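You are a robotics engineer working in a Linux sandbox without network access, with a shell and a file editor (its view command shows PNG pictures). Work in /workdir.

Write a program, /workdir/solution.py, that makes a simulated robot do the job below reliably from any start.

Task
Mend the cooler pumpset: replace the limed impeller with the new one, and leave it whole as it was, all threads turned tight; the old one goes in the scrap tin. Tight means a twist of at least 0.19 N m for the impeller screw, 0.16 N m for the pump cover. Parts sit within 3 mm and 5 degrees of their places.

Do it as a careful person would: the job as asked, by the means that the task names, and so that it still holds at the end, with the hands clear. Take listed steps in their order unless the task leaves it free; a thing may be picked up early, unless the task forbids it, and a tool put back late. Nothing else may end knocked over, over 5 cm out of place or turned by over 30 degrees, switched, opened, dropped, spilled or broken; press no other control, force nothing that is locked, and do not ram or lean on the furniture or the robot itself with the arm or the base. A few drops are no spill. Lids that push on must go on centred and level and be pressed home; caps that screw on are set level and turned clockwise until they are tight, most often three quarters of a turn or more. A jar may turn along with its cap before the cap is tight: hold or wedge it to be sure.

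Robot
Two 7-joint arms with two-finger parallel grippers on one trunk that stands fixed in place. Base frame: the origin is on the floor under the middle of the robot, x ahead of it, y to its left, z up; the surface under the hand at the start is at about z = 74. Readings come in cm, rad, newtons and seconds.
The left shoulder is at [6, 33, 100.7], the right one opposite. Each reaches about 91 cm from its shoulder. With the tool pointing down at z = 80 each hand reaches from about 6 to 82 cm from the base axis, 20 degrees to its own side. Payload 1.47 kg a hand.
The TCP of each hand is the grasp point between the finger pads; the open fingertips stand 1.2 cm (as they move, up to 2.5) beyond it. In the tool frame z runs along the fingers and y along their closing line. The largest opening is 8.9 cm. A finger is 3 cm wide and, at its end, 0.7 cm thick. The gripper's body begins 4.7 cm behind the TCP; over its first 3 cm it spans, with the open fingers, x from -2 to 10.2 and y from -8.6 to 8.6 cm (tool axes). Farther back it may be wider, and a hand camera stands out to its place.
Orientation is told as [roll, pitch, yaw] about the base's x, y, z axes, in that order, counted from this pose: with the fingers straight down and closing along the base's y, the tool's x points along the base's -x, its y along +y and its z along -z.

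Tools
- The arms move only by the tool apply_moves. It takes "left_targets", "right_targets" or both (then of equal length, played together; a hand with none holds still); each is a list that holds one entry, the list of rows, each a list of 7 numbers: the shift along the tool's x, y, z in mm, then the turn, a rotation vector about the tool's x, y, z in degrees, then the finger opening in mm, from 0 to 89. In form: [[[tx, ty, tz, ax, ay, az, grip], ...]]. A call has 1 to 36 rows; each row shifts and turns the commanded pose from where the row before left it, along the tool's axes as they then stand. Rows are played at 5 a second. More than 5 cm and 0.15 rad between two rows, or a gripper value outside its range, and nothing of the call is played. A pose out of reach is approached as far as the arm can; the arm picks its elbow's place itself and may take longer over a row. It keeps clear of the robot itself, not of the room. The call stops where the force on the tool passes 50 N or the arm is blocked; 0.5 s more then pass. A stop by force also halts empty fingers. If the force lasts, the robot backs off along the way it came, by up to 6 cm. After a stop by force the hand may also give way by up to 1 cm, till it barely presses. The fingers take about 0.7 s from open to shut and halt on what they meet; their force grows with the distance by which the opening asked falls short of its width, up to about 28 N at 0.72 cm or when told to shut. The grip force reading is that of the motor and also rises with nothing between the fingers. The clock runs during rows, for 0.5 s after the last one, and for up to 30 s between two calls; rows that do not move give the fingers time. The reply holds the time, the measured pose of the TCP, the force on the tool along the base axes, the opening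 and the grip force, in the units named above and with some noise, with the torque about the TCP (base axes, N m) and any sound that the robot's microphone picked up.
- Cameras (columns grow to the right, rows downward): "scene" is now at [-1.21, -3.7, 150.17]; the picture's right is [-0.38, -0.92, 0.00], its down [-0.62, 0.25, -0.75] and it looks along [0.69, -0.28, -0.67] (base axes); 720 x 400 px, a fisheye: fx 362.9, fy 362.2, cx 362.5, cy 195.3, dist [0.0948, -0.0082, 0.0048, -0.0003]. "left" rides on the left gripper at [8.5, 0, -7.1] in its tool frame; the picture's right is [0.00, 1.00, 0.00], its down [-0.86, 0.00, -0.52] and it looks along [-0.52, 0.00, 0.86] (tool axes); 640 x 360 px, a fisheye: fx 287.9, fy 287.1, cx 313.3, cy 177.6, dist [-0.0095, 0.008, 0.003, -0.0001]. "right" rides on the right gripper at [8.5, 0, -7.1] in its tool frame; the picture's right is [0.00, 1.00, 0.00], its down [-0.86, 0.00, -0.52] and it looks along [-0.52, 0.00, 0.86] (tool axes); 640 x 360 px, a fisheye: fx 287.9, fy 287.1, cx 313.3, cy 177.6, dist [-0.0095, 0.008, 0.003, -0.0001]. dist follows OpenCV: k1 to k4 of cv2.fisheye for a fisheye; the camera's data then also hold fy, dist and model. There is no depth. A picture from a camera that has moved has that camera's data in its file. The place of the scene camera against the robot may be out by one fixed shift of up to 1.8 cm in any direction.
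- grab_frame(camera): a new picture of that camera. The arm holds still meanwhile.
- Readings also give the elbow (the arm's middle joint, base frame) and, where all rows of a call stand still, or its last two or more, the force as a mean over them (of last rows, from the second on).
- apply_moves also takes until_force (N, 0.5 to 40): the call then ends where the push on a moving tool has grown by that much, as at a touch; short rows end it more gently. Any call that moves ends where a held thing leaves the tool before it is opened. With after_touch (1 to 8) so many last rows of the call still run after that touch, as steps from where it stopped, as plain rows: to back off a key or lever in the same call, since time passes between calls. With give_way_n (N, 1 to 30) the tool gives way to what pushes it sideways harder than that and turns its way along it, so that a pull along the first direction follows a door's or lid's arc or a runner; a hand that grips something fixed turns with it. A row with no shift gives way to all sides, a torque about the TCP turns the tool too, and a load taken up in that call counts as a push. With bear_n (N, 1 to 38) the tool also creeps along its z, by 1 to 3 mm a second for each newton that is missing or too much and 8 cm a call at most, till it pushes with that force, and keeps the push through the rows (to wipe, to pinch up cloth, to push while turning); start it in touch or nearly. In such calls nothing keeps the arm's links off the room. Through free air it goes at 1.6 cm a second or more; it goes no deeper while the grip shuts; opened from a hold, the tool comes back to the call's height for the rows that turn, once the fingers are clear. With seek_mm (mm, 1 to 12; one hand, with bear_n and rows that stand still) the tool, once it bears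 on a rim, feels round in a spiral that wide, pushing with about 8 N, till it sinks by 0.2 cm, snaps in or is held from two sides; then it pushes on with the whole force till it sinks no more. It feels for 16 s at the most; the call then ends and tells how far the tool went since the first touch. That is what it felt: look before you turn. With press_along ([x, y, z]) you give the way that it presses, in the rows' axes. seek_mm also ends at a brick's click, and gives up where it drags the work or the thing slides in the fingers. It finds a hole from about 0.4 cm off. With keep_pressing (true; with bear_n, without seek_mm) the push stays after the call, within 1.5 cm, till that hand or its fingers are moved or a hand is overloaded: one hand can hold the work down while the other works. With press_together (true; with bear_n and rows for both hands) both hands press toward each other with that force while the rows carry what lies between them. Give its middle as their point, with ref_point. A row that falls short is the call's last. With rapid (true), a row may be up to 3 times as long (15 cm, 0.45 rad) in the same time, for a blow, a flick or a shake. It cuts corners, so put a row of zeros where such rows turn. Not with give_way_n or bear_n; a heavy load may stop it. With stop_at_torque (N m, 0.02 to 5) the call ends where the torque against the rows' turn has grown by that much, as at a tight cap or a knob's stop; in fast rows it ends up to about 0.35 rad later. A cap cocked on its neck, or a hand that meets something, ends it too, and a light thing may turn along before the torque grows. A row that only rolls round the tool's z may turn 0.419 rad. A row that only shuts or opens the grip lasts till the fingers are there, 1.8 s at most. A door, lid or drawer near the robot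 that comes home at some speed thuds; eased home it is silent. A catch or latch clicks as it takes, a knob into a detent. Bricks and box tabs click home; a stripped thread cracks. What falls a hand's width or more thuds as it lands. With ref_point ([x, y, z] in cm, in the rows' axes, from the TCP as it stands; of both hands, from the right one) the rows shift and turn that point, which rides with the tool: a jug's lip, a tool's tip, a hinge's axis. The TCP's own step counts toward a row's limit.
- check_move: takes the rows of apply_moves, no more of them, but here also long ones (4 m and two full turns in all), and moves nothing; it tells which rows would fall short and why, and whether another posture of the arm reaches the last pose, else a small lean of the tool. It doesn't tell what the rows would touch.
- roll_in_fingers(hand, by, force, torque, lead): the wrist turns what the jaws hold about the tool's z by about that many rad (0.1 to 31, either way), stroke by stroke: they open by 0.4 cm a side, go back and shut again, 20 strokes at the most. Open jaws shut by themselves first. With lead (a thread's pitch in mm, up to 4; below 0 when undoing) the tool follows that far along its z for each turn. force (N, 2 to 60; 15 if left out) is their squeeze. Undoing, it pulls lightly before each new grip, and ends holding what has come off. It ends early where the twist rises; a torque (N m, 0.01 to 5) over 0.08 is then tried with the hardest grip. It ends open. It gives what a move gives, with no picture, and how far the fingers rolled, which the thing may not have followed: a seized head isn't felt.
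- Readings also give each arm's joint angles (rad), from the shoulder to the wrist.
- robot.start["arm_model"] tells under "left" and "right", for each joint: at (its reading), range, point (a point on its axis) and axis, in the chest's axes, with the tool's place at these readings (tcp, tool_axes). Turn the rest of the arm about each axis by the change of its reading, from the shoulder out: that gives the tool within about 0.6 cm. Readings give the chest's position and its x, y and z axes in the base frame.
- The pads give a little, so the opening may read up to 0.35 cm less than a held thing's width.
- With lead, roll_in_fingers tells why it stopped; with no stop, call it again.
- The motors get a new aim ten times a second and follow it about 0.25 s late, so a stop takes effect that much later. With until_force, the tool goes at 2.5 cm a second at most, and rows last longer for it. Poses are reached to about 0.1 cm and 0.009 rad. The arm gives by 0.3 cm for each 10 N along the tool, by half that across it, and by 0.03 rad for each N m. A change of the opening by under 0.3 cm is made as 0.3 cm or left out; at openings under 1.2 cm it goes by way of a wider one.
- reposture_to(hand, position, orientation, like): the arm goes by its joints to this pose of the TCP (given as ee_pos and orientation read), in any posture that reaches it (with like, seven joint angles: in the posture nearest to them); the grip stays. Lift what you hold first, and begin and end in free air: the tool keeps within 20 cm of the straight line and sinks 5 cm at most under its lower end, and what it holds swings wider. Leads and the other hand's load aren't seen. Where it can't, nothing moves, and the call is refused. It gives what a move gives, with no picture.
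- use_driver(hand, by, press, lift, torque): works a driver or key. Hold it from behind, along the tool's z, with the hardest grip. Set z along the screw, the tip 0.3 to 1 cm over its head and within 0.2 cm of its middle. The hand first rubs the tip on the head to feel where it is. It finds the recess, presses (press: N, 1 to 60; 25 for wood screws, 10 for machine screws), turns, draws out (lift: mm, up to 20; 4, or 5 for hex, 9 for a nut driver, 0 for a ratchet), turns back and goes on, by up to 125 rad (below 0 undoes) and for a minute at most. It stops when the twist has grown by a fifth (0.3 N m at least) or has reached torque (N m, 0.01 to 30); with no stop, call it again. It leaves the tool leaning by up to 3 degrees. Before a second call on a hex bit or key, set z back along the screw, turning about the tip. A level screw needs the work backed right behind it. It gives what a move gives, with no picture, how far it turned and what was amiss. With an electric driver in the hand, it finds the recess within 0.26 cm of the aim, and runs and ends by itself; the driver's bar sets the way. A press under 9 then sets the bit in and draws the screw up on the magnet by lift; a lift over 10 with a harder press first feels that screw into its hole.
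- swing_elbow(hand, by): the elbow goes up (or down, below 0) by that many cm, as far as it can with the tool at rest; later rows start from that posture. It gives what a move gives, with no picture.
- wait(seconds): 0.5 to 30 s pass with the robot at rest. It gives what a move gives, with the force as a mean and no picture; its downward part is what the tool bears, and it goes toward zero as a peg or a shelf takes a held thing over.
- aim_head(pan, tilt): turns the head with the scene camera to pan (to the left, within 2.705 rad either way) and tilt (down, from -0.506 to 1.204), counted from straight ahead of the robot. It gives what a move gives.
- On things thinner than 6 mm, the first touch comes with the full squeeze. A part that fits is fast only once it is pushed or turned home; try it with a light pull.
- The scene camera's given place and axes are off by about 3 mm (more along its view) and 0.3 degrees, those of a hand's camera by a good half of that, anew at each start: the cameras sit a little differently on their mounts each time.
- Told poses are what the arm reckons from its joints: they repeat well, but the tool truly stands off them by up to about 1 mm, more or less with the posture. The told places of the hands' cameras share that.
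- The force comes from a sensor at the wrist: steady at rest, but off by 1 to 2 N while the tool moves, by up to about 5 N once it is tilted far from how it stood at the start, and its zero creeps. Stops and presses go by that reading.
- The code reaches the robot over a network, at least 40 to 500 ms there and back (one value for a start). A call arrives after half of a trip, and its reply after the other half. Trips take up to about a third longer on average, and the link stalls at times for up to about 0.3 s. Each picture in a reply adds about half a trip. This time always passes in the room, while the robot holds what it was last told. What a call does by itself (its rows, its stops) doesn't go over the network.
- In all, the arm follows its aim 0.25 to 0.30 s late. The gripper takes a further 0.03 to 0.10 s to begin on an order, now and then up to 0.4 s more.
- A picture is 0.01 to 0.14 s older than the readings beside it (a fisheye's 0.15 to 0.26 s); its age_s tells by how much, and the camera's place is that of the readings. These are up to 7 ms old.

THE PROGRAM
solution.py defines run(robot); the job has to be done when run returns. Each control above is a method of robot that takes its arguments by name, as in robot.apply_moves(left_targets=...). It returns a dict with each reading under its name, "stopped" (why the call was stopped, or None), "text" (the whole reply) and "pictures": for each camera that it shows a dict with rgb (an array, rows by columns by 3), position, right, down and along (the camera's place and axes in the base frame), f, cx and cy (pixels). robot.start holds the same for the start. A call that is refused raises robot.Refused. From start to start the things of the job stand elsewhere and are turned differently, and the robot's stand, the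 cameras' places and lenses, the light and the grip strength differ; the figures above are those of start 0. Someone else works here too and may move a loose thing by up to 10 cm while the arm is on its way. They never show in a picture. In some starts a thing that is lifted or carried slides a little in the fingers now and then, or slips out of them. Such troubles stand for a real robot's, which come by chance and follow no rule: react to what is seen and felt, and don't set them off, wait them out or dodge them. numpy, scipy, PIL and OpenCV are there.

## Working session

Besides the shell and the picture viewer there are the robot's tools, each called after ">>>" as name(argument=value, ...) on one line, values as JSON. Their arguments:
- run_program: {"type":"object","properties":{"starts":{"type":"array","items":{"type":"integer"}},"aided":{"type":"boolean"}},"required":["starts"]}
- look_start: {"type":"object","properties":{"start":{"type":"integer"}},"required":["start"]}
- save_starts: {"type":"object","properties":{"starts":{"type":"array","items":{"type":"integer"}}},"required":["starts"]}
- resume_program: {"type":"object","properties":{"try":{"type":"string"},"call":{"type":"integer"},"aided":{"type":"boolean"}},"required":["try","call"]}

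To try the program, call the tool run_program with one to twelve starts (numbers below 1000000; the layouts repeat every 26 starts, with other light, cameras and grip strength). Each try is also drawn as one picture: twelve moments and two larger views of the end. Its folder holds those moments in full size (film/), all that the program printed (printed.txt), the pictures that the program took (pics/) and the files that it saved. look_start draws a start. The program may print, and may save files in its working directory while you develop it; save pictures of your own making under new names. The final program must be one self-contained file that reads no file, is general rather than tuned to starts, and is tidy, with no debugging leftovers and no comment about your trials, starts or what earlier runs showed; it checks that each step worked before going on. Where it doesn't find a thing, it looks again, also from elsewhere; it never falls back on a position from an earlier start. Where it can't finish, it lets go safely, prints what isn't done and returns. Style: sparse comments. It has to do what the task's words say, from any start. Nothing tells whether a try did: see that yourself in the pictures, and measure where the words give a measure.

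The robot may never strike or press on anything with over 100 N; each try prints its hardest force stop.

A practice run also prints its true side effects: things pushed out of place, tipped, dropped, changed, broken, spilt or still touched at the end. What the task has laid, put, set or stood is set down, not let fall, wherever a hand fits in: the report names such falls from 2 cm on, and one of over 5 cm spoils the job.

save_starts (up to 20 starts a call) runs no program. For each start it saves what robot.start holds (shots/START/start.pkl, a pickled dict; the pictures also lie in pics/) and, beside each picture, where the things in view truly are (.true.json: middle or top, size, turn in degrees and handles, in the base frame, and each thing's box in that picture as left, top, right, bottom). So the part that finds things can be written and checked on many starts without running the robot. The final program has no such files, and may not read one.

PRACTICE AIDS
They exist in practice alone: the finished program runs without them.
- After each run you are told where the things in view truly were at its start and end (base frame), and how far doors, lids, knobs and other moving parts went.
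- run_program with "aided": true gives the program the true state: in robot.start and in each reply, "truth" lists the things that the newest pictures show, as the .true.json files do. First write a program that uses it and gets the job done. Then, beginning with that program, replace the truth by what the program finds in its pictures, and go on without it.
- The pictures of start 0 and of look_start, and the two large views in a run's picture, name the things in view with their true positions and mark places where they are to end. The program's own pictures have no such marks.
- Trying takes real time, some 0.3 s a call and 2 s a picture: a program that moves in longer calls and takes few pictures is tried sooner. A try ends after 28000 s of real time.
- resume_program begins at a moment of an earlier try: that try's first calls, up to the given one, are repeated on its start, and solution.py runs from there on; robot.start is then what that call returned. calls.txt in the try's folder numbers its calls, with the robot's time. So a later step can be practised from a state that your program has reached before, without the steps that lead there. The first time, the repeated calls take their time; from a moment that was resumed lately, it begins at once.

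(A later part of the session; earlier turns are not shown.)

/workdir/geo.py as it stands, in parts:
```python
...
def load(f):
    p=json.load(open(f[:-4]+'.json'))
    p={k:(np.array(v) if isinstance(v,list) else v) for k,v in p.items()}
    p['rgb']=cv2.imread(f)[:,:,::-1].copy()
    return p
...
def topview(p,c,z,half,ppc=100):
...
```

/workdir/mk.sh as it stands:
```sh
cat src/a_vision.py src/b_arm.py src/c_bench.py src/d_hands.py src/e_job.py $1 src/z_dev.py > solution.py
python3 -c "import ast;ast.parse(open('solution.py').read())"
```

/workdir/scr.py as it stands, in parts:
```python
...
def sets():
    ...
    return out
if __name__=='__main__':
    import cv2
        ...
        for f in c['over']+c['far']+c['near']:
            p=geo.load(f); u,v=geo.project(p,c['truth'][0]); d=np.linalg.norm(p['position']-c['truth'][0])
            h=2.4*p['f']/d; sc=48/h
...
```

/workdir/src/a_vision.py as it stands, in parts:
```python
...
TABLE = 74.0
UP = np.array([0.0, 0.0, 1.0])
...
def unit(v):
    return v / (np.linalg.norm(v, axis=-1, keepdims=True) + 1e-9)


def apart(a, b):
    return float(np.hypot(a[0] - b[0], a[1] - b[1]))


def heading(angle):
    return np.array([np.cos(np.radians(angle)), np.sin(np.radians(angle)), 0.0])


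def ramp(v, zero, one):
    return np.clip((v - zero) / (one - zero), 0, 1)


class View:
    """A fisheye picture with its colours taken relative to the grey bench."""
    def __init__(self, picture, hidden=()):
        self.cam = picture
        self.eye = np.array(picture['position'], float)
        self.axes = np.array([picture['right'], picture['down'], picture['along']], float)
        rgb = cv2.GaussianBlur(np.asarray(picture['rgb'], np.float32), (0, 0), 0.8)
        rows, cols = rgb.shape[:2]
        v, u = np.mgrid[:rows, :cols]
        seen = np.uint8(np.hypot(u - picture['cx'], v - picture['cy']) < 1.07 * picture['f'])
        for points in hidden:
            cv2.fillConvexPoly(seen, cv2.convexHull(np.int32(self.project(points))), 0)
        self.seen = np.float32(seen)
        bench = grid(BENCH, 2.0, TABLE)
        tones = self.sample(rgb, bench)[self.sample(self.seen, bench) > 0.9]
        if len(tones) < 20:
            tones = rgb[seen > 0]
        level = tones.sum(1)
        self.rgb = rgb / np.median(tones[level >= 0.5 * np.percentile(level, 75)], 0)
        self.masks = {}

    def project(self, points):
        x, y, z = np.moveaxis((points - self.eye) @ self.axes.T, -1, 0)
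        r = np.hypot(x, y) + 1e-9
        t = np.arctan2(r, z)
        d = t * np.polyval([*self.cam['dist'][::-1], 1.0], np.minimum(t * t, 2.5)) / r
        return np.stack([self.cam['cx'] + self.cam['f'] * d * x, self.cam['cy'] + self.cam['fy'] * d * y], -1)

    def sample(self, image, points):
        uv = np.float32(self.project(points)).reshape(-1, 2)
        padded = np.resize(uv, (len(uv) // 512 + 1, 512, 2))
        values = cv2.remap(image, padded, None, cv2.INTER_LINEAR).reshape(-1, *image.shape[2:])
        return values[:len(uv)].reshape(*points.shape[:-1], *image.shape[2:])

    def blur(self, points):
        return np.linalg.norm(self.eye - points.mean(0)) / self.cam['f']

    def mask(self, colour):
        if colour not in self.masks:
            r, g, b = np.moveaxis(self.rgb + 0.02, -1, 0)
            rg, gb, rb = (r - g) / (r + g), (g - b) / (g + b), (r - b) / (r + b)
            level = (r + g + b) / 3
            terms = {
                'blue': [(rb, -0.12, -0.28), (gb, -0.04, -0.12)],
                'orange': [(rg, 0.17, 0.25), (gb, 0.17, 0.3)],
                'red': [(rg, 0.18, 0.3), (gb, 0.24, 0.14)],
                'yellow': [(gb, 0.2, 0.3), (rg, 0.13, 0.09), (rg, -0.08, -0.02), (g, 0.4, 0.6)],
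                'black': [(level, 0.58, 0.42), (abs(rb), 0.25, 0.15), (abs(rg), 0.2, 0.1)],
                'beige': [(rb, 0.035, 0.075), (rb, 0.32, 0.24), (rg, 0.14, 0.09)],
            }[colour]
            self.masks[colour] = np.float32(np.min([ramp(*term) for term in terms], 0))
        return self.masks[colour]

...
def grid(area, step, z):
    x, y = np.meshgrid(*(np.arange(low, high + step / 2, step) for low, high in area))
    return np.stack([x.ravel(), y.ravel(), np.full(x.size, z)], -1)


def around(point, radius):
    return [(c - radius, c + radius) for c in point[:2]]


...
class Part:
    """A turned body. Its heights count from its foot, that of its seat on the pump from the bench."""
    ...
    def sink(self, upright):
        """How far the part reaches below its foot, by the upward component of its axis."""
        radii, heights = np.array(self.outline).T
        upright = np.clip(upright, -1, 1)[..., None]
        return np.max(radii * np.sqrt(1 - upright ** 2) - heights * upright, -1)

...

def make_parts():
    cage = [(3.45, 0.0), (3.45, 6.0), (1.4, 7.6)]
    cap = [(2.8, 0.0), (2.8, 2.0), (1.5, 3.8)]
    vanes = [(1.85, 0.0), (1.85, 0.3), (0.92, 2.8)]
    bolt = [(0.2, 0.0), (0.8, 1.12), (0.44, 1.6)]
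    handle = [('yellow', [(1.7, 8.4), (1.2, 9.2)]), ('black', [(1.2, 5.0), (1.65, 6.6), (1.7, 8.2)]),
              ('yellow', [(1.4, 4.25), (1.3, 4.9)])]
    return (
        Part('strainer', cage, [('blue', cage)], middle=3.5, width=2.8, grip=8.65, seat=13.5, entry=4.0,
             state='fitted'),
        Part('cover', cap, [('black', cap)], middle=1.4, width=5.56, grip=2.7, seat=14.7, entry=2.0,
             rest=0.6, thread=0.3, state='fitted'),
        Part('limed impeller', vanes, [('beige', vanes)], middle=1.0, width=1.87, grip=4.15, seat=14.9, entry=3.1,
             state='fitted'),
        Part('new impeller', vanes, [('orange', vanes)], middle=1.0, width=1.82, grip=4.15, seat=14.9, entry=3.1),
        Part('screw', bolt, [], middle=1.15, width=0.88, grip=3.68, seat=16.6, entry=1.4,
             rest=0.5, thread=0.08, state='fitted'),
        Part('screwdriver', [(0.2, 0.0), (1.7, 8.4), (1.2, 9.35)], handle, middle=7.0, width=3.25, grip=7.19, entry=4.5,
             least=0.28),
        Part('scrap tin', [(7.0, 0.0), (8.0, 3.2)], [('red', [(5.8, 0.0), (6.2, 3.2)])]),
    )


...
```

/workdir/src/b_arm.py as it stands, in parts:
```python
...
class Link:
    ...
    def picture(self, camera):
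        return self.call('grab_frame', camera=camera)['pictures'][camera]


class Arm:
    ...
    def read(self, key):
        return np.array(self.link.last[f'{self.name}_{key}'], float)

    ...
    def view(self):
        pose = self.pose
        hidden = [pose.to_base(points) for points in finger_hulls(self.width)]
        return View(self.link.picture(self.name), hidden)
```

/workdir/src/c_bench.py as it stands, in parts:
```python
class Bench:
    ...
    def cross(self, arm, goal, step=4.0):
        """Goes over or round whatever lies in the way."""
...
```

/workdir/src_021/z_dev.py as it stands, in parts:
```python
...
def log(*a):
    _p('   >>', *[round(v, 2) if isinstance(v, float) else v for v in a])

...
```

```bash
cd /workdir && cat > sv.py <<'EOF'
import numpy as np, cv2, geo, scr, sys, time
exec(open('src/a_vision.py').read())

def grain(view, k=0.012, blur=0.7):
    grey = np.log(view.rgb.mean(2) + 0.05)
    g = (cv2.Sobel(grey, -1, 1, 0) + 1j * cv2.Sobel(grey, -1, 0, 1)) / 8
    z = g * g / (abs(g) ** 2 + k * k) * view.seen
    return cv2.GaussianBlur(np.float32(np.dstack([z.real, z.imag])), (0, 0), blur)

def edges(view, flange, axis):
    """Points and tangents of the screw's edges in this view."""
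    sight = unit(flange - view.eye)
    across = unit(np.cross(sight, axis))
    angle = np.arange(24)[:, None] * np.pi / 12
    spoke = np.cos(angle) * across + np.sin(angle) * np.cross(axis, across)
    pts = [0.8 * spoke]; tan = [np.cross(axis, spoke)]
    pts.append((0.42 * spoke + 0.36 * axis)[::2]); tan.append(tan[0][::2])
    for h in np.linspace(-1.05, -0.2, 6):
        pts.append(h * axis + 0.2 * np.array([across, -across])); tan.append([axis, axis])
    pts, tan = np.vstack(pts), np.vstack(tan)
    t = (pts @ axis) / (sight @ axis + 1e-9)
    hidden = (t > 0.01) & (np.linalg.norm(pts - t[:, None] * sight, axis=1) < 0.8)
    return flange + pts[~hidden], tan[~hidden]

def pose(views, near, k=0.012, blur=0.7, slack=5):
    places = grid(around(near, 0.9), 0.06, 0.0); n = int(len(places) ** 0.5)
    offs = places - [*near[:2], 0]
    G = [grain(v, k, blur) for v in views]
    out = []
    for tilt, z in ((61, 0.74), (133, 0.62), (180, 0.44)):
        for b in range(0, 360 if tilt < 180 else 1, 12):
            axis = np.sin(np.radians(tilt)) * heading(b) + np.cos(np.radians(tilt)) * UP
            flange = np.append(near[:2], TABLE + z)
            maps = []
            for v, g in zip(views, G):
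                p, t = edges(v, flange, axis)
                uv = v.project(p); d = (v.project(p + 0.01 * t) - uv) @ [1, 1j]
                w = abs(d); nn = -(d / w) ** 2 * w / np.sqrt(w.sum() * w.max() * 40)
                at = np.float32(uv + (v.project(flange + offs) - v.project(flange))[:, None])
                s = cv2.remap(g, at, None, cv2.INTER_LINEAR)
                maps.append((s[..., 0] @ nn.real + s[..., 1] @ nn.imag).reshape(n, n))
            tot = np.mean([cv2.dilate(m, np.ones((slack, slack))) + m * 0.2 for m in maps], 0) / 1.2
            out.append((tot.max(), tilt, b, flange + offs[tot.argmax()], axis))
    return sorted(out, key=lambda o: -o[0])

if __name__ == '__main__':
    S = scr.sets()
    for key in ('far', 'near'):
        ok = 0
        for c in S:
            V = [View(geo.load(f)) for f in c[key]]
            t0 = time.time()
            R = pose(V, c['truth'][0], *map(eval, sys.argv[1:]))
            sc, tilt, b, fl, axis = R[0]
            rival = next(r for r in R if r[4] @ axis < 0.85)
            cen = fl - 0.36 * axis
            db = (b - c['truth'][2]) % 360
            good = abs(tilt - c['truth'][1]) < 5
            ok += good
            print(key, c['start'], int(c['truth'][1]), '->', tilt, 'db', db if tilt < 180 else '-', 's %.2f rival %.2f (%d)' % (sc, rival[0], rival[1]), 'err', (cen - c['truth'][0]).round(2), '' if good else 'BAD', '%.1fs' % (time.time() - t0))
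        print(ok)
EOF
python3 sv.py
```

```text
far 290 133 -> 61 db 355.0 s 0.37 rival 0.32 (61) err [ 0.59 -0.42 -0.33] BAD 0.3s
far 290 132 -> 133 db 43.0 s 0.27 rival 0.27 (61) err [-0.08  0.01 -0.03]  0.2s
far 316 132 -> 180 db - s 0.41 rival 0.30 (61) err [-0.48  0.42 -0.1 ] BAD 0.2s
far 316 180 -> 180 db - s 0.42 rival 0.30 (133) err [-0.06 -0.06  0.  ]  0.2s
far 316 180 -> 180 db - s 0.47 rival 0.33 (133) err [-0.06  0.12  0.  ]  0.2s
far 322 61 -> 61 db 204.0 s 0.31 rival 0.30 (61) err [ 0.2  -0.06  0.07]  0.2s
far 322 180 -> 180 db - s 0.38 rival 0.29 (61) err [-0.06 -0.    0.  ]  0.2s
far 322 180 -> 180 db - s 0.35 rival 0.28 (61) err [0.06 0.   0.  ]  0.2s
far 295 61 -> 61 db 155.0 s 0.33 rival 0.33 (61) err [ 0.35 -0.29  0.07]  0.2s
far 295 61 -> 61 db 169.0 s 0.35 rival 0.34 (61) err [ 0.33 -0.07  0.07]  0.2s
far 295 180 -> 61 db 279.0 s 0.23 rival 0.22 (180) err [ 0.37  0.3  -0.23] BAD 0.3s
far 310 61 -> 180 db - s 0.35 rival 0.35 (61) err [0.06 0.06 0.3 ] BAD 0.3s
far 310 133 -> 180 db - s 0.34 rival 0.30 (133) err [ 0.18 -0.3  -0.1 ] BAD 0.3s
far 292 133 -> 61 db 272.0 s 0.32 rival 0.31 (61) err [ 0.59  0.05 -0.33] BAD 0.3s
far 292 180 -> 180 db - s 0.54 rival 0.33 (61) err [0. 0. 0.]  0.3s
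far 292 61 -> 61 db 108.0 s 0.32 rival 0.28 (61) err [-0.02  0.42  0.07]  0.2s
far 287 60 -> 180 db - s 0.40 rival 0.40 (61) err [0.   0.06 0.3 ] BAD 0.3s
far 287 61 -> 61 db 104.0 s 0.39 rival 0.32 (180) err [ 0.29 -0.05  0.07]  0.3s
11
near 290 133 -> 61 db 355.0 s 0.36 rival 0.35 (180) err [ 0.59 -0.66 -0.33] BAD 0.3s
near 290 132 -> 133 db 43.0 s 0.32 rival 0.30 (61) err [-0.08 -0.05 -0.03]  0.3s
near 316 132 -> 180 db - s 0.42 rival 0.29 (133) err [-0.48  0.36 -0.1 ] BAD 0.3s
near 316 180 -> 180 db - s 0.43 rival 0.29 (133) err [-0.06 -0.06  0.  ]  0.3s
near 316 180 -> 180 db - s 0.47 rival 0.34 (133) err [0.   0.06 0.  ]  0.3s
near 322 61 -> 180 db - s 0.45 rival 0.35 (61) err [-0.06 -0.18  0.3 ] BAD 0.3s
near 322 180 -> 180 db - s 0.34 rival 0.29 (61) err [-0.06  0.06  0.  ]  0.3s
near 322 180 -> 180 db - s 0.37 rival 0.28 (61) err [-0.06  0.    0.  ]  0.3s
near 295 61 -> 61 db 287.0 s 0.32 rival 0.28 (180) err [-0.15  0.11  0.07]  0.3s
near 295 61 -> 180 db - s 0.35 rival 0.32 (61) err [ 0.18 -0.24  0.3 ] BAD 0.3s
near 295 180 -> 180 db - s 0.34 rival 0.30 (133) err [-0.3  -0.12  0.  ]  0.2s
near 310 61 -> 61 db 83.0 s 0.33 rival 0.32 (180) err [-0.05  0.05  0.07]  0.2s
near 310 133 -> 180 db - s 0.33 rival 0.28 (61) err [ 0.3  -0.24 -0.1 ] BAD 0.2s
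near 292 133 -> 61 db 272.0 s 0.31 rival 0.31 (61) err [ 0.47  0.05 -0.33] BAD 0.2s
near 292 180 -> 180 db - s 0.45 rival 0.35 (61) err [-0.06  0.    0.  ]  0.3s
near 292 61 -> 180 db - s 0.30 rival 0.29 (61) err [ 0.36 -0.06  0.3 ] BAD 0.3s
near 287 60 -> 180 db - s 0.34 rival 0.34 (61) err [0.12 0.3  0.3 ] BAD 0.2s
near 287 61 -> 180 db - s 0.38 rival 0.34 (61) err [0.12 0.18 0.3 ] BAD 0.2s
9
```

```bash
cd /workdir && cat > sv2.py <<'EOF'
from sv import *
S=scr.sets()
rows=[]
for i in (1,2,5,8,9,11,12,13,15,16,17):
    c=S[i]; row=[]
    for f in c['far']+c['near']:
        p=geo.load(f); u,v=geo.project(p,c['truth'][0]); d=np.linalg.norm(p['position']-c['truth'][0])
        h=1.6*p['f']/d; sc=75/h
        M=np.float32([[sc,0,75-sc*u],[0,sc,75-sc*v]])
        im=cv2.warpAffine(p['rgb'][:,:,::-1],M,(150,150),flags=cv2.INTER_CUBIC).astype(np.float32)
        im=np.clip((im-np.median(im))*2+128,0,255).astype(np.uint8)
        cv2.putText(im,'%d:%d d%d'%(i,c['truth'][1],d),(2,10),0,0.35,(0,0,255),1)
        row.append(im)
    rows.append(np.hstack(row))
rows.append(0*rows[0])
cv2.imwrite('v/scr2.png',np.hstack([np.vstack(rows[:6]),np.vstack(rows[6:])]))
EOF
python3 sv2.py
```

```text
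(no output)
```

View /workdir/v/scr2.png

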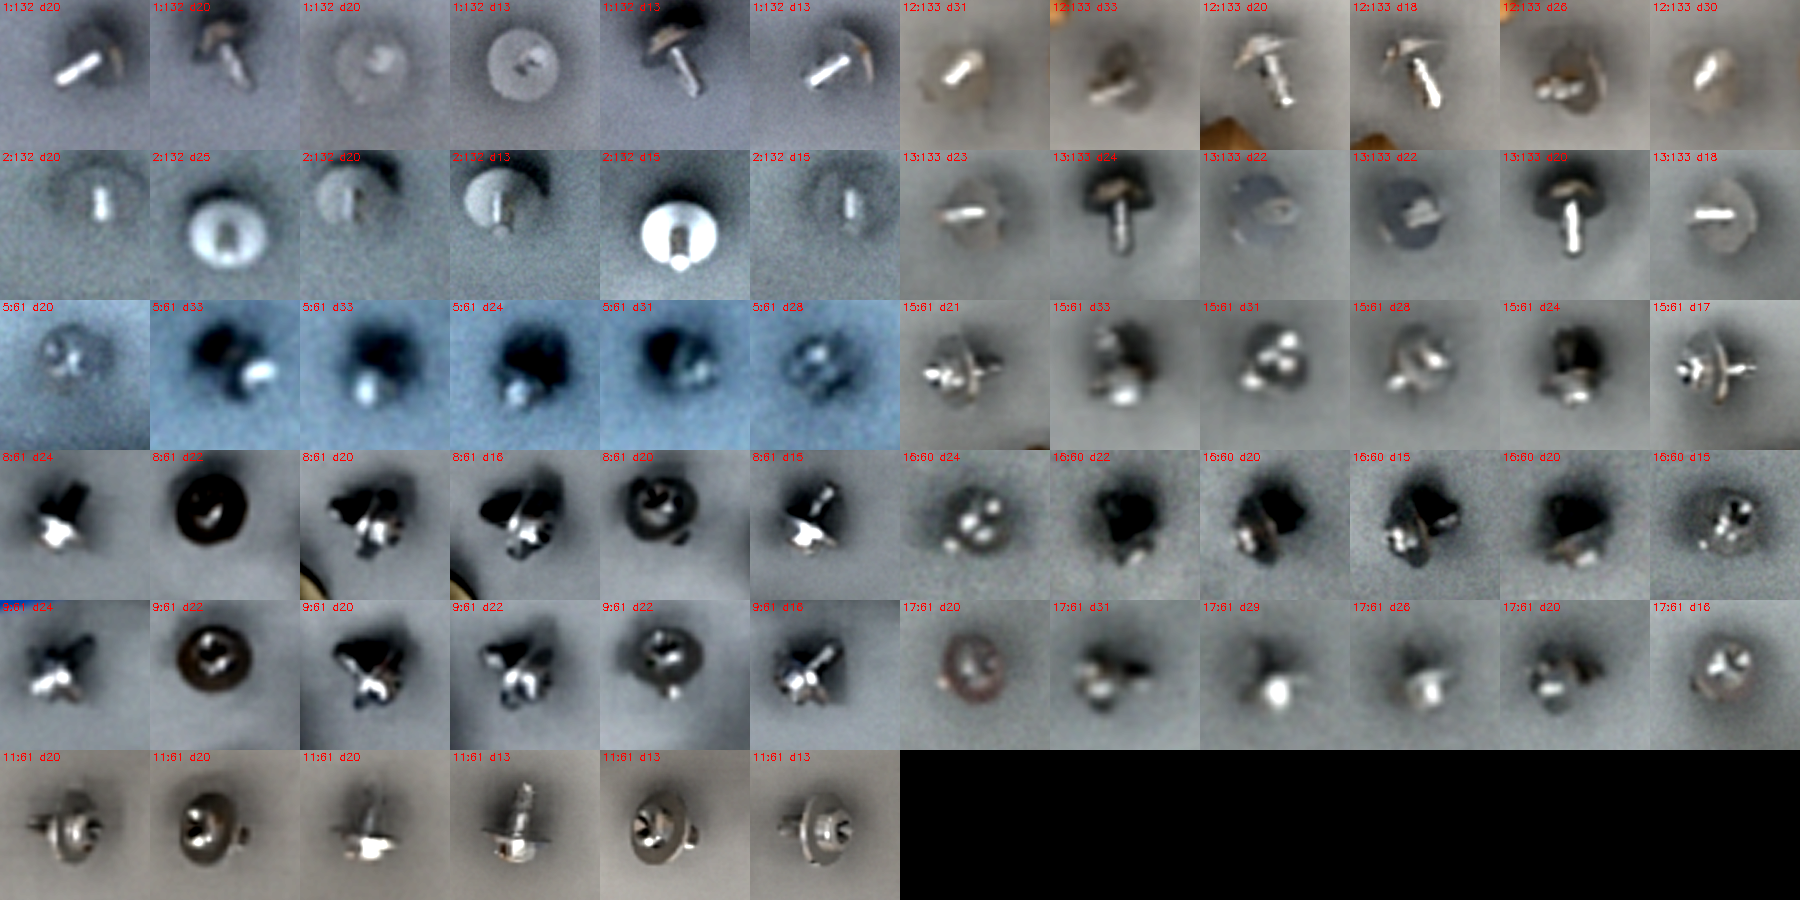

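```bash
cd /workdir && cat > sv.py <<'EOF'
import numpy as np, cv2, geo, scr, sys, time
exec(open('src/a_vision.py').read())
P=dict(k=0.03,blur=0.5,hp=3.0,slack=5,pen=0.1,head=1.0,shank=1.0,pre=0)
def grain(view):
    grey = np.log(view.rgb.mean(2) + 0.05)
    if P['hp']: grey = grey - cv2.GaussianBlur(grey,(0,0),P['hp'])
    g = (cv2.Sobel(grey, -1, 1, 0) + 1j * cv2.Sobel(grey, -1, 0, 1)) / 8
    z = g * g / (abs(g)+1e-9) / (abs(g) + P['k']) * view.seen
    return np.float32(np.dstack([z.real, z.imag]))

def edges(view, flange, axis):
    sight = unit(flange - view.eye)
    across = unit(np.cross(sight, axis))
    angle = np.arange(24)[:, None] * np.pi / 12
    spoke = np.cos(angle) * across + np.sin(angle) * np.cross(axis, across)
    pts = [0.8 * spoke]; tan = [np.cross(axis, spoke)]
    pts.append((0.42 * spoke + 0.34 * axis)[::2]); tan.append(tan[0][::2]*P['head'])
    for h in np.linspace(-1.05, -0.1, 6):
        pts.append(h * axis + 0.18 * np.array([across, -across])); tan.append([axis*P['shank']]*2)
    pts, tan = np.vstack(pts), np.vstack(tan)
    t = (pts @ axis) / (sight @ axis + 1e-9)
    hidden = (t > 0.01) & (np.linalg.norm(pts - t[:, None] * sight, axis=1) < 0.8)
    return flange + pts[~hidden], tan[~hidden]

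def pose(views, near):
    places = grid(around(near, 0.72), 0.06, 0.0); n = int(len(places) ** 0.5)
    offs = places - [*near[:2], 0]
    G = [grain(v) for v in views]
    out = []
    for tilt, z in ((61, 0.74), (133, 0.62), (180, 0.44)):
        for b in range(0, 360 if tilt < 180 else 1, 12):
            axis = np.sin(np.radians(tilt)) * heading(b) + np.cos(np.radians(tilt)) * UP
            flange = np.append(near[:2], TABLE + z)
            maps = []
            for v, g in zip(views, G):
                p, t = edges(v, flange, axis)
                uv = v.project(p); d = (v.project(p + 0.01 * t) - uv) @ [1, 1j] * 100*v.blur(p)
                w = abs(d)+1e-9; nn = -(d / w) ** 2 * w
                at = np.float32(uv + (v.project(flange + offs) - v.project(flange))[:, None])
                s = cv2.remap(g, at, None, cv2.INTER_LINEAR)
                maps.append((s[..., 0] @ nn.real + s[..., 1] @ nn.imag-P['pen']*w.sum()).reshape(n, n)/40)
            tot = np.mean([cv2.dilate(m, np.ones((P['slack'],)*2)) + m * 0.2 for m in maps], 0) / 1.2
            out.append((tot.max(), tilt, b, flange + offs[tot.argmax()], axis))
    return sorted(out, key=lambda o: -o[0])
S = scr.sets(); S[2]['truth']=(np.array([58.6,21.2,74.8]),180,0)
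def test(keys,show=False):
    ok=0; rows=[]; txt=''
    for c in S:
        V = c.setdefault('V'+str(keys),[View(geo.load(f)) for k in keys for f in c[k]])
        R = pose(V, c['truth'][0])
        sc, tilt, b, fl, axis = R[0]
        rival = next(r for r in R if r[4] @ axis < 0.85)
        cen = fl - 0.36 * axis
        good = abs(tilt - c['truth'][1]) < 5 and apart(cen,c['truth'][0])<0.3
        ok += good; txt+='.' if good else 'X'
        if show:
            print(c['start'], int(c['truth'][1]), '->', tilt,b, 's %.2f rival %.2f (%d %d)' % (sc, *rival[:3]), 'err', (cen - c['truth'][0]).round(2), '' if good else 'BAD')
    return ok,txt
if __name__ == '__main__':
    base=dict(P)
    for ch in [{},dict(k=0.01),dict(k=0.1),dict(hp=0),dict(hp=1.5),dict(pen=0),dict(pen=0.05),dict(head=0),dict(shank=2),dict(slack=3)]:
        P.update(base); P.update(ch); print(ch,test(('near',)),test(('near','far')))
EOF
python3 sv.py
```

```text
{} (12, 'X....X..X...X..X.X') (14, '.....X...XX......X')
{'k': 0.01} (13, 'X....X......X..X.X') (14, '.....X....X.X....X')
{'k': 0.1} (13, '.....X..X...X..X.X') (13, '.....X..XXX......X')
{'hp': 0} (11, '.....X...XX..X.XXX') (15, '..........X..X.X..')
{'hp': 1.5} (14, 'X....X..X........X') (15, '.....X....X......X')
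{'pen': 0} (14, '..........X.X..X.X') (14, '.....X...XX......X')
{'pen': 0.05} (14, '.....X......X..X.X') (14, '.....X...XX......X')
{'head': 0} (13, 'X....X..X...X....X') (12, '.....X..XXX.X....X')
{'shank': 2} (15, '.....X......X....X') (14, '.....X...XX.X.....')
{'slack': 3} (12, 'X....X..X...X..X.X') (13, '.....X..XXX.X.....')
```

```bash
cd /workdir && cat > sv3.py <<'EOF'
from sv import *
Q=dict(s1=0.12,s2=0.6,ring=2.4,floor=0.012,inn=0.45,rw=1.0,col=0)
AREA=((20,84),(-58,58)); step=0.2
def plan():
    g=grid(AREA,step,TABLE+0.6); nx=len(np.arange(20,84.1,step)); return g.reshape(-1,nx,3)
PL=plan()
def specks(view):
    top=np.log(view.sample(view.rgb,PL).mean(-1)+0.05); seen=view.sample(view.seen,PL)
    G=lambda im,s: cv2.GaussianBlur(im,(0,0),s/step)
    e=np.sqrt(G((G(top,Q['s1'])-G(top,Q['s2']))**2,Q['inn']))+(G(1-seen,0.3))
    n=int(Q['ring']/step); y,x=np.mgrid[-n:n+1,-n:n+1]
    ring=np.uint8(abs(np.hypot(x,y)-n+0.5)<0.6)
    if Q['rw']==1: out=cv2.dilate(e,ring)
    else: out=cv2.filter2D(e,-1,np.float32(ring/ring.sum()))*2
    return e/(out+Q['floor'])*(seen>0.9)
def rank(m,c,rad=None):
    pk=(m==cv2.dilate(m,np.ones((15,15))))&(m>0.3)
    pts=PL[pk]; sc=m[pk]; d=np.linalg.norm(pts[:,:2]-c[:2],axis=1)
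    if rad: sc,pts,d=sc[d<rad],pts[d<rad],d[d<rad]
    if not (d<2.2).any(): return 99,0,sc.max(initial=0)
    t=sc[d<2.2].max()
    return int((sc>t).sum()),t,sc[d>=2.2].max(initial=0)
def run(key,comb,rad):
    out=[]
    for c in S:
        V = c.setdefault('V'+str((key,)),[View(geo.load(f)) for f in c[key]])
        M=np.array([specks(v) for v in V])
        out.append(rank(np.float32(comb(M)),c['truth'][0],rad))
    return out
if __name__=='__main__':
    base=dict(Q)
    D=lambda M,n:np.array([cv2.dilate(m,np.ones((n,n)))*0.9+0.1*m for m in M])
    for ch in [{},dict(rw=2),dict(ring=1.9),dict(floor=0.005),dict(s2=0.4)]:
        Q.update(base); Q.update(ch); print(ch)
        for key,name,comb,rad in [('over','max',lambda M:M.max(0),None),('over','top2',lambda M:np.sort(D(M,9),0)[-2:].mean(0),None),('far','top2',lambda M:np.sort(M,0)[-2:].mean(0),16)]:
            r=run(key,comb,rad); print('  ',key,name,' '.join('%d(%.1f/%.1f)'%x for x in r))
EOF
python3 sv3.py
```

```text
{}
   over max 4(1.8/2.4) 0(2.2/2.0) 0(4.8/2.6) 3(2.9/7.7) 0(3.8/2.2) 0(2.5/2.5) 3(3.5/8.3) 0(3.0/2.1) 100(0.7/2.8) 11(1.6/4.7) 1(3.0/3.2) 0(5.5/2.7) 10(1.5/2.6) 3(1.9/2.9) 2(2.9/12.4) 3(2.1/2.3) 0(2.9/2.4) 2(5.3/16.4)
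   over top2 32(0.9/1.6) 0(1.6/1.5) 0(3.7/2.0) 3(2.4/4.3) 0(3.6/1.8) 2(1.5/1.5) 1(2.9/4.3) 0(2.4/1.6) 53(0.7/2.1) 15(1.3/2.6) 0(2.7/2.2) 0(4.9/2.4) 6(1.4/2.5) 31(1.0/1.8) 1(2.8/6.5) 0(1.8/1.6) 2(1.4/2.0) 2(4.2/8.4)
   far top2 0(1.7/1.4) 0(2.4/1.1) 0(2.6/1.3) 0(3.8/1.7) 0(3.4/1.2) 0(3.5/1.7) 0(2.6/1.4) 1(1.7/1.8) 1(1.9/2.2) 0(2.8/1.7) 2(1.2/1.7) 0(4.2/1.9) 1(1.3/1.6) 0(2.1/2.0) 0(2.8/1.3) 0(2.4/1.9) 0(4.3/1.2) 0(4.9/3.4)
{'rw': 2}
   over max 5(1.5/1.8) 2(1.8/2.4) 0(4.0/2.4) 3(2.4/5.3) 0(3.2/2.1) 1(2.1/2.1) 2(2.9/5.6) 0(3.1/2.4) 35(1.2/2.6) 4(2.0/3.4) 0(2.6/2.3) 0(4.8/2.3) 0(2.1/2.0) 4(1.6/2.7) 2(2.5/11.3) 0(2.2/2.1) 0(2.5/2.4) 2(4.1/14.1)
   over top2 39(0.7/1.4) 2(1.4/1.7) 0(3.0/2.2) 3(1.9/3.1) 0(3.1/1.9) 4(1.3/1.5) 1(2.3/2.9) 0(2.3/1.8) 31(0.9/1.7) 8(1.5/1.9) 0(2.5/1.7) 0(4.3/1.8) 0(2.0/1.8) 42(0.8/2.2) 1(2.3/5.9) 1(2.0/2.0) 99(0.0/1.7) 1(3.4/7.2)
   far top2 0(2.0/1.3) 0(2.1/1.6) 0(2.4/1.8) 0(3.2/2.1) 0(3.1/1.5) 0(3.1/1.7) 0(2.3/1.4) 0(2.0/1.5) 1(2.3/2.4) 0(2.6/2.3) 3(1.2/2.0) 0(4.1/2.2) 0(1.9/1.6) 0(1.8/1.7) 0(2.6/1.4) 0(2.6/2.4) 0(3.5/1.5) 0(4.1/3.0)
{'ring': 1.9}
   over max 5(1.6/2.3) 7(1.6/2.1) 0(3.4/2.2) 3(2.3/7.7) 0(2.9/2.1) 1(2.2/2.2) 3(2.5/7.8) 0(3.0/2.3) 91(0.9/2.6) 4(2.2/4.8) 1(2.4/2.8) 0(3.4/2.9) 3(1.9/2.8) 4(1.6/2.6) 3(2.3/12.5) 0(2.3/2.1) 1(2.3/2.3) 2(3.7/16.4)
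   over top2 39(0.8/1.6) 9(1.2/1.4) 0(2.6/1.8) 3(1.9/4.3) 0(2.7/1.7) 4(1.3/1.6) 1(2.1/4.1) 0(2.3/1.7) 50(0.7/1.7) 5(1.6/2.7) 0(2.1/1.9) 0(3.0/2.3) 2(1.8/2.4) 54(0.8/1.9) 1(2.2/6.6) 0(1.9/1.7) 10(1.1/1.9) 2(2.7/8.4)
   far top2 0(1.8/1.2) 0(1.7/1.1) 0(1.7/1.3) 0(2.3/1.7) 0(2.1/1.2) 0(2.2/1.3) 0(1.7/1.3) 1(1.5/1.7) 0(1.8/1.8) 0(2.2/1.6) 3(1.1/1.9) 0(2.6/1.6) 1(1.6/1.6) 0(1.7/1.6) 0(1.7/1.2) 0(2.1/2.1) 0(2.9/1.2) 0(3.1/2.1)
{'floor': 0.005}
   over max 4(2.0/2.5) 0(2.7/2.2) 0(6.3/2.9) 3(4.0/9.3) 0(5.4/2.4) 0(3.3/2.6) 1(5.2/10.2) 0(3.9/2.4) 109(0.8/3.1) 10(1.9/5.6) 0(3.6/3.4) 0(7.2/3.0) 7(1.8/3.0) 2(2.5/3.1) 1(4.0/20.8) 0(2.4/2.4) 0(3.9/2.5) 2(7.1/27.5)
   over top2 32(1.0/1.9) 0(2.1/1.6) 0(4.9/2.2) 3(3.2/5.2) 0(5.0/2.0) 0(1.8/1.8) 1(4.1/5.3) 0(3.1/1.8) 66(0.7/2.2) 12(1.4/3.2) 0(3.1/2.3) 0(6.5/2.6) 5(1.6/2.8) 11(1.3/1.9) 1(3.8/10.9) 0(2.1/1.7) 1(1.9/2.1) 2(5.6/14.0)
   far top2 0(1.9/1.5) 0(2.9/1.1) 0(3.2/1.4) 0(4.6/1.8) 0(4.0/1.2) 0(4.1/1.7) 0(3.3/1.5) 1(2.0/2.0) 1(2.0/2.3) 0(3.2/1.8) 1(1.3/1.8) 0(5.1/2.0) 1(1.5/1.7) 0(2.5/2.0) 0(3.2/1.3) 0(2.8/2.0) 0(4.9/1.2) 0(6.1/3.6)
{'s2': 0.4}
   over max 2(1.9/2.1) 7(1.7/1.8) 0(4.3/2.8) 3(2.9/9.7) 0(3.7/2.2) 1(2.0/2.0) 3(2.8/10.5) 0(2.8/1.9) 112(0.7/2.5) 9(1.7/5.5) 0(2.7/2.6) 0(5.2/2.8) 5(1.7/2.8) 8(1.4/2.6) 2(3.0/14.3) 5(1.9/2.0) 1(2.2/2.7) 2(4.3/18.2)
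   over top2 20(0.9/1.4) 3(1.3/1.3) 0(3.3/2.2) 3(2.3/5.2) 0(3.4/1.8) 5(1.2/1.4) 2(2.4/5.4) 0(2.3/1.6) 51(0.6/1.8) 7(1.3/3.0) 0(2.5/1.8) 0(4.4/2.4) 3(1.5/2.6) 56(0.7/2.0) 1(2.6/7.4) 2(1.7/1.7) 6(1.1/1.8) 2(3.5/9.3)
   far top2 0(2.0/1.3) 0(2.3/1.1) 0(2.4/1.3) 0(3.9/1.8) 0(3.6/1.2) 0(3.0/1.9) 0(2.2/1.4) 0(1.9/1.8) 2(1.7/2.0) 0(3.2/1.8) 1(1.4/1.7) 0(4.6/2.3) 2(1.3/1.7) 0(2.1/1.7) 0(2.9/1.1) 0(2.5/2.0) 0(4.1/1.1) 0(4.7/3.3)
```

```bash
cd /workdir && cat > sv4.py <<'EOF'
import sv3
from sv3 import *
Q.update(rw=2,floor=0.006)
base=sv3.specks
def specks(view):
    r,g,b=np.moveaxis(view.rgb+0.02,-1,0); level=(r+g+b)/3
    grey=np.float32(np.min([ramp(abs(r-b)/(r+b),0.09,0.05),ramp(abs(r-g)/(r+g),0.07,0.04),ramp(level,0.3,0.45),ramp(level,2.0,1.7)],0))
    m=cv2.GaussianBlur(view.sample(grey,PL),(0,0),1.4/step)
    return base(view)*ramp(m,0.35,0.7)
sv3.specks=specks
if __name__=='__main__':
  D=lambda M,n:np.array([cv2.dilate(m,np.ones((n,n)))*0.9+0.1*m for m in M])
  for key,name,comb,rad in [('over','max',lambda M:M.max(0),None),('over','sum',lambda M:D(M,9).sum(0)/2,None),('far','top2',lambda M:np.sort(M,0)[-2:].mean(0),16),('far','mean',lambda M:M.mean(0),16)]:
    r=run(key,comb,rad); print('  ',key,name,' '.join('%d(%.1f/%.1f)'%x for x in r))
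  rows=[]
  for c in S:
    row=[]
    for key in ('over','far'):
        V=c['V'+str((key,))]; M=np.array([specks(v) for v in V]); m=np.float32(M.max(0) if key=='over' else np.sort(M,0)[-2:].mean(0))
        m[np.linalg.norm(PL[...,:2]-c['truth'][0][:2],axis=-1)<2.2]=0
        if key=='far': m[np.linalg.norm(PL[...,:2]-c['truth'][0][:2],axis=-1)>16]=0
        for k in range(2):
            i=np.unravel_index(m.argmax(),m.shape); v=V[int(M[:,i[0],i[1]].argmax())]
            im=geo.topview(v.cam,PL[i],74.6,6,8).copy(); cv2.putText(im,'%.1f %d,%d'%(m[i],*PL[i][:2]),(2,10),0,0.35,(0,255,255),1); row.append(im)
            m[np.linalg.norm(PL[...,:2]-PL[i][:2],axis=-1)<2.2]=0
    rows.append(np.hstack(row))
  cv2.imwrite('v/fp.png',np.hstack([np.vstack(rows[i:i+6]) for i in (0,6,12)]))
EOF
python3 sv4.py
```

```text
   over max 99(0.0/1.9) 0(2.1/1.7) 0(4.7/2.3) 3(2.9/5.9) 0(4.0/2.0) 0(2.5/2.2) 1(3.7/6.3) 0(3.9/1.7) 9(1.5/2.4) 2(2.2/3.7) 0(2.9/1.9) 0(5.9/2.3) 0(2.3/2.2) 0(2.0/1.8) 1(3.1/16.4) 0(2.6/1.8) 0(3.1/1.6) 2(4.9/20.0)
   over sum 99(0.0/1.4) 0(1.8/1.6) 0(3.7/2.1) 3(2.6/3.4) 0(3.9/1.9) 5(1.3/1.5) 0(3.9/3.3) 0(3.3/1.5) 32(0.9/1.5) 2(1.8/2.2) 0(4.0/1.9) 0(5.2/2.4) 0(2.9/2.3) 23(1.0/1.7) 1(4.1/8.5) 0(3.1/1.9) 1(1.5/1.7) 1(5.3/10.2)
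   far top2 0(2.0/1.1) 0(2.3/1.3) 0(2.8/1.3) 0(3.6/1.2) 0(3.5/1.3) 0(3.4/1.2) 0(2.7/1.3) 0(2.3/1.2) 0(2.5/1.8) 0(2.8/2.0) 1(1.4/1.4) 0(4.7/1.1) 0(2.1/1.4) 0(2.0/1.2) 0(2.9/1.1) 0(3.0/1.0) 0(3.8/0.9) 0(4.8/1.5)
   far mean 0(1.6/0.9) 0(1.9/1.1) 0(2.2/1.0) 0(3.2/1.0) 0(3.1/1.2) 0(2.5/0.8) 0(2.0/1.0) 0(1.8/0.9) 0(2.2/1.3) 0(2.4/1.4) 0(1.2/1.1) 0(4.2/0.9) 0(1.8/1.3) 0(1.6/0.8) 0(2.6/0.9) 0(2.4/0.7) 0(3.3/0.7) 0(3.9/1.0)
```

View /workdir/v/fp.png

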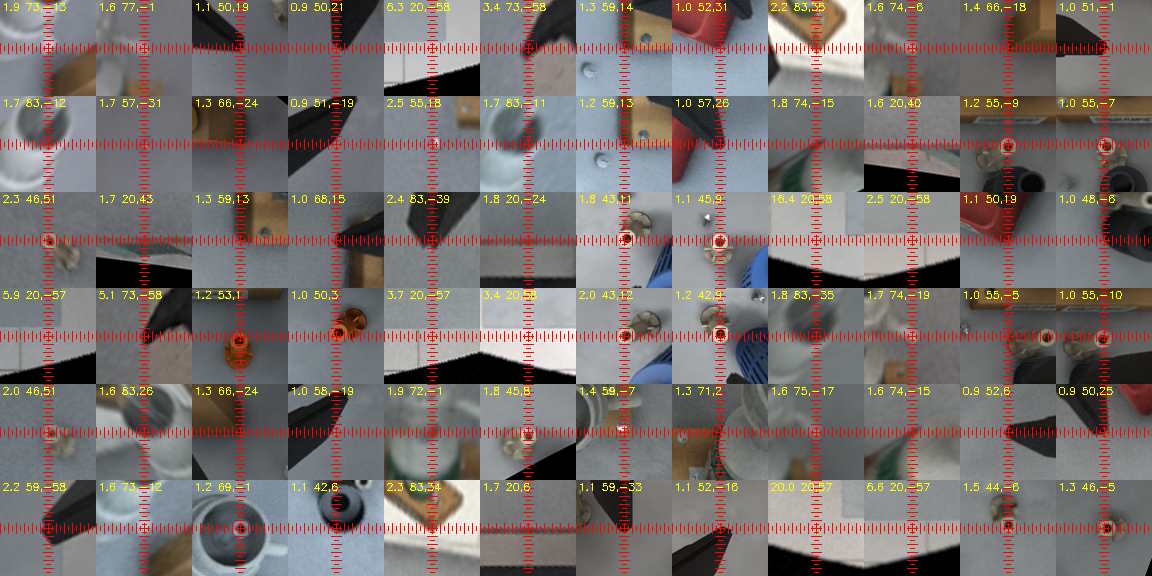

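```bash
cd /workdir && cp -r src src_022 && python3 - <<'EOF'
s=open('src/a_vision.py').read()
s=s.replace("""                'beige': [(rb, 0.035, 0.075), (rb, 0.32, 0.24), (rg, 0.14, 0.09)],
""","""                'beige': [(rb, 0.035, 0.075), (rb, 0.32, 0.24), (rg, 0.14, 0.09)],
                'grey': [(abs(rb), 0.09, 0.05), (abs(rg), 0.07, 0.04), (level, 0.3, 0.45), (level, 2.0, 1.7)],
""")
s=s.replace("""        self.masks = {}

    def project""","""        self.tone, self.masks = np.log(self.rgb.mean(2) + 0.05), {}

    def project""")
s=s.replace("""def ramp(v, zero, one):
    return np.clip((v - zero) / (one - zero), 0, 1)
""","""def circle(count):
    return np.array([heading(angle) for angle in np.linspace(0, 360, count, endpoint=False)])


def ramp(v, zero, one):
    return np.clip((v - zero) / (one - zero), 0, 1)


def smooth(image, pixels):
    return cv2.GaussianBlur(image, (0, 0), pixels)
""")
s=s.replace("rgb = cv2.GaussianBlur(np.asarray(picture['rgb'], np.float32), (0, 0), 0.8)","rgb = smooth(np.asarray(picture['rgb'], np.float32), 0.8)")
s=s.replace("""def make_parts():""",'''class Screw(Part):
    """Bright steel has no colour of its own: it shows as a speck on the bare bench, and its attitude by its edges."""

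    def locate(self, views, points, count):
        scores, ring = [], points + 2.4 * circle(12)[:, None]
        for view in views:
            pixel = view.blur(points)
            detail = smooth(view.tone, 0.12 / pixel) - smooth(view.tone, 0.6 / pixel)
            detail = np.sqrt(smooth(detail ** 2, 0.45 / pixel))
            around_it = view.sample(np.dstack([detail, view.mask('grey'), view.seen]), ring)
            busy, bare, seen = np.moveaxis(around_it.mean(0), -1, 0)
            scores.append(view.sample(detail, points) / (6 * busy + 0.02) * ramp(bare, 0.3, 0.65) * (seen > 0.95))
        scores = np.sort(scores, 0)[-count:].mean(0)
        return points[np.argmax(scores)] - self.middle * UP, UP, float(scores.max())

    def edges(self, view, flange, axis):
        """Points and tangents of the flange, head and shank, as far as the flange does not hide them."""
        sight = unit(flange - view.eye)
        across = unit(np.cross(sight, axis))
        spokes = circle(24) @ np.array([across, np.cross(axis, across), axis])
        shank = [height * axis + side * across for height in np.linspace(-1.05, -0.1, 8) for side in (-0.18, 0.18)]
        points = np.vstack([0.8 * spokes, 0.42 * spokes[::2] + 0.34 * axis, shank])
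        tangents = np.vstack([np.cross(axis, spokes), np.cross(axis, spokes[::2]), np.tile(axis, (16, 1))])
        behind = points @ axis / (sight @ axis)
        shown = (behind < 0.01) | (np.linalg.norm(points - behind[:, None] * sight, axis=1) > 0.8)
        return flange + points[shown], tangents[shown]

    def attitude(self, views):
        """Foot and axis of the resting attitude whose edges best follow the grain of the pictures."""
        shifts, grains, options = grid(around(np.zeros(2), 0.9), 0.06, 0.0), [], []
        for view in views:
            tone = view.tone - smooth(view.tone, 1.5)
            slope = cv2.Sobel(tone, -1, 1, 0) + 1j * cv2.Sobel(tone, -1, 0, 1)
            grain = slope ** 2 / (abs(slope) + 1e-9) / (abs(slope) + 0.24) * view.seen
            grains.append(np.float32(np.dstack([grain.real, grain.imag])))
        for tilt, toward in product((61, 133, 180), circle(36)):
            axis = np.array([toward, UP]).T @ heading(90 - tilt)[:2]
            flange, score = np.append(self.at[:2], TABLE + self.sink(axis[2]) + self.middle * axis[2]), 0
            for view, grain in zip(views, grains):
                points, tangents = self.edges(view, flange, axis)
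                pixels = view.project(points)
                runs = (view.project(points + 0.01 * tangents) - pixels) @ [1, 1j] * 100 * view.blur(points)
                normals = -runs ** 2 / (abs(runs) + 1e-9)
                moved = np.float32(pixels + (view.project(flange + shifts) - view.project(flange))[:, None])
                fits = (cv2.remap(grain, moved, None, cv2.INTER_LINEAR) @ [1, -1j] @ normals).real.reshape(31, 31)
                score += cv2.dilate(fits, np.ones((5, 5))) + 0.2 * fits - 0.04 * abs(runs).sum()
            options.append((score.max(), flange + shifts[score.argmax()] - self.middle * axis, axis))
        return max(options, key=lambda option: option[0])[1:]


def make_parts():''')
s=s.replace("bolt = [(0.2, 0.0), (0.8, 1.12), (0.44, 1.6)]","bolt = [(0.2, 0.0), (0.8, 1.12), (0.8, 1.2), (0.44, 1.6)]")
s=s.replace("""        Part('screw', bolt, [], middle=1.15, width=0.88, grip=3.68, seat=16.6, entry=1.4,
             rest=0.5""","""        Screw('screw', bolt, [], middle=1.16, width=0.88, grip=3.68, seat=16.6, entry=1.4,
              rest=0.5""")
open('src/a_vision.py','w').write(s)
EOF
cat > sv5.py <<'EOF'
import numpy as np, cv2, geo, scr, sys, time
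exec(open('src/a_vision.py').read())
S = scr.sets(); S[2]['truth']=(np.array([58.6,21.2,74.8]),180,0)
sc=make_parts()[4]
P=grid(((22,84),(-56,56)),0.25,TABLE+0.6)
for c in S:
    V={k:[View(geo.load(f)) for f in c[k]] for k in ('over','far','near')}
    t=c['truth'][0]; t0=time.time()
    pts=P[np.linalg.norm(P[:,:2]-c['all']['limed impeller'][0][:2],axis=1)>2.4]
    o=[]
    for cnt in (1,2):
        f,a,s=sc.locate(V['over'],pts,cnt); o.append('%.1f(%.2f)'%(apart(f,t),s))
    t1=time.time()-t0
    d=np.linalg.norm(pts[:,:2]-t[:2],axis=1)
    f,a,s=sc.locate(V['far'],pts[d<16],3); f2,a,s2=sc.locate(V['far'],pts[(d<16)&(d>2.2)],3)
    sc.at=f; t0=time.time()
    res=[]
    for vs in (V['near'],V['near']+V['far']):
        ft,ax=sc.attitude(vs); res.append('t%3d b%4d e%.2f'%(np.degrees(np.arccos(ax[2])).round(),np.degrees(np.arctan2(ax[1],ax[0])).round(),apart(ft+0.8*ax,t)))
    print(c['start'],'%3d'%c['truth'][1],'over',*o,'| far %.1f(%.2f) rival %.2f |'%(apart(f,t),s,s2),*res,'%.1fs %.1fs'%(t1,time.time()-t0))
EOF
python3 sv5.py
```

```text
290 133 over 30.2(0.64) 63.4(0.40) | far 0.2(0.54) rival 0.26 | t133 b   0 e0.15 t133 b   0 e0.11 0.8s 1.6s
290 132 over 0.1(1.01) 0.3(0.58) | far 0.3(0.74) rival 0.44 | t133 b  10 e0.12 t133 b  10 e0.12 0.8s 1.5s
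316 180 over 0.5(1.59) 0.5(1.29) | far 1.0(0.89) rival 0.48 | t180 b  40 e0.06 t180 b  40 e0.06 0.7s 1.5s
316 180 over 0.5(1.26) 0.2(0.75) | far 0.1(1.28) rival 0.58 | t180 b 140 e0.06 t180 b  80 e0.06 0.7s 1.6s
316 180 over 0.2(1.62) 0.2(1.16) | far 0.1(1.31) rival 0.38 | t180 b   0 e0.05 t180 b  60 e0.09 0.8s 1.7s
322  61 over 1.6(0.85) 13.8(0.43) | far 0.4(0.95) rival 0.62 | t133 b-130 e0.33 t133 b  50 e0.68 0.8s 1.5s
322 180 over 1.6(1.24) 1.4(0.77) | far 0.7(0.86) rival 0.38 | t180 b 150 e0.05 t180 b 150 e0.06 0.7s 1.6s
322 180 over 1.7(1.19) 1.7(0.74) | far 0.3(0.68) rival 0.38 | t180 b 150 e0.06 t180 b 150 e0.07 0.7s 1.5s
295  61 over 31.1(1.25) 31.3(0.68) | far 0.4(0.74) rival 0.37 | t 61 b -30 e0.06 t 61 b -30 e0.12 0.8s 1.6s
295  61 over 0.0(1.27) 0.0(0.76) | far 0.3(0.84) rival 0.40 | t 61 b -30 e0.13 t 61 b -40 e0.37 0.8s 1.7s
295 180 over 18.3(0.98) 0.4(0.72) | far 7.2(0.57) rival 0.57 | t 61 b -90 e7.34 t 61 b -90 e7.29 1.0s 1.6s
310  61 over 0.8(3.42) 0.4(2.36) | far 0.1(1.56) rival 0.31 | t 61 b  30 e0.07 t 61 b  20 e0.11 0.9s 1.9s
310 133 over 18.8(0.78) 0.8(0.58) | far 0.5(0.53) rival 0.49 | t133 b-100 e0.22 t133 b-100 e0.22 0.8s 1.7s
292 133 over 23.8(1.19) 23.9(0.66) | far 0.6(0.60) rival 0.33 | t133 b  10 e0.10 t133 b  10 e0.18 0.9s 1.8s
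292 180 over 0.5(1.27) 0.5(1.07) | far 0.1(1.18) rival 0.35 | t180 b   0 e0.03 t180 b  50 e0.03 0.9s 1.6s
292  61 over 24.2(0.77) 1.0(0.62) | far 0.3(0.84) rival 0.46 | t 61 b-160 e0.24 t 61 b-160 e0.24 0.8s 1.5s
287  60 over 35.9(1.59) 35.9(0.89) | far 0.1(1.31) rival 0.45 | t 61 b 150 e0.09 t 61 b 150 e0.09 0.8s 1.7s
287  61 over 22.8(1.88) 1.4(1.14) | far 0.2(1.44) rival 0.48 | t133 b -90 e0.60 t133 b -90 e0.59 0.8s 1.5s
```

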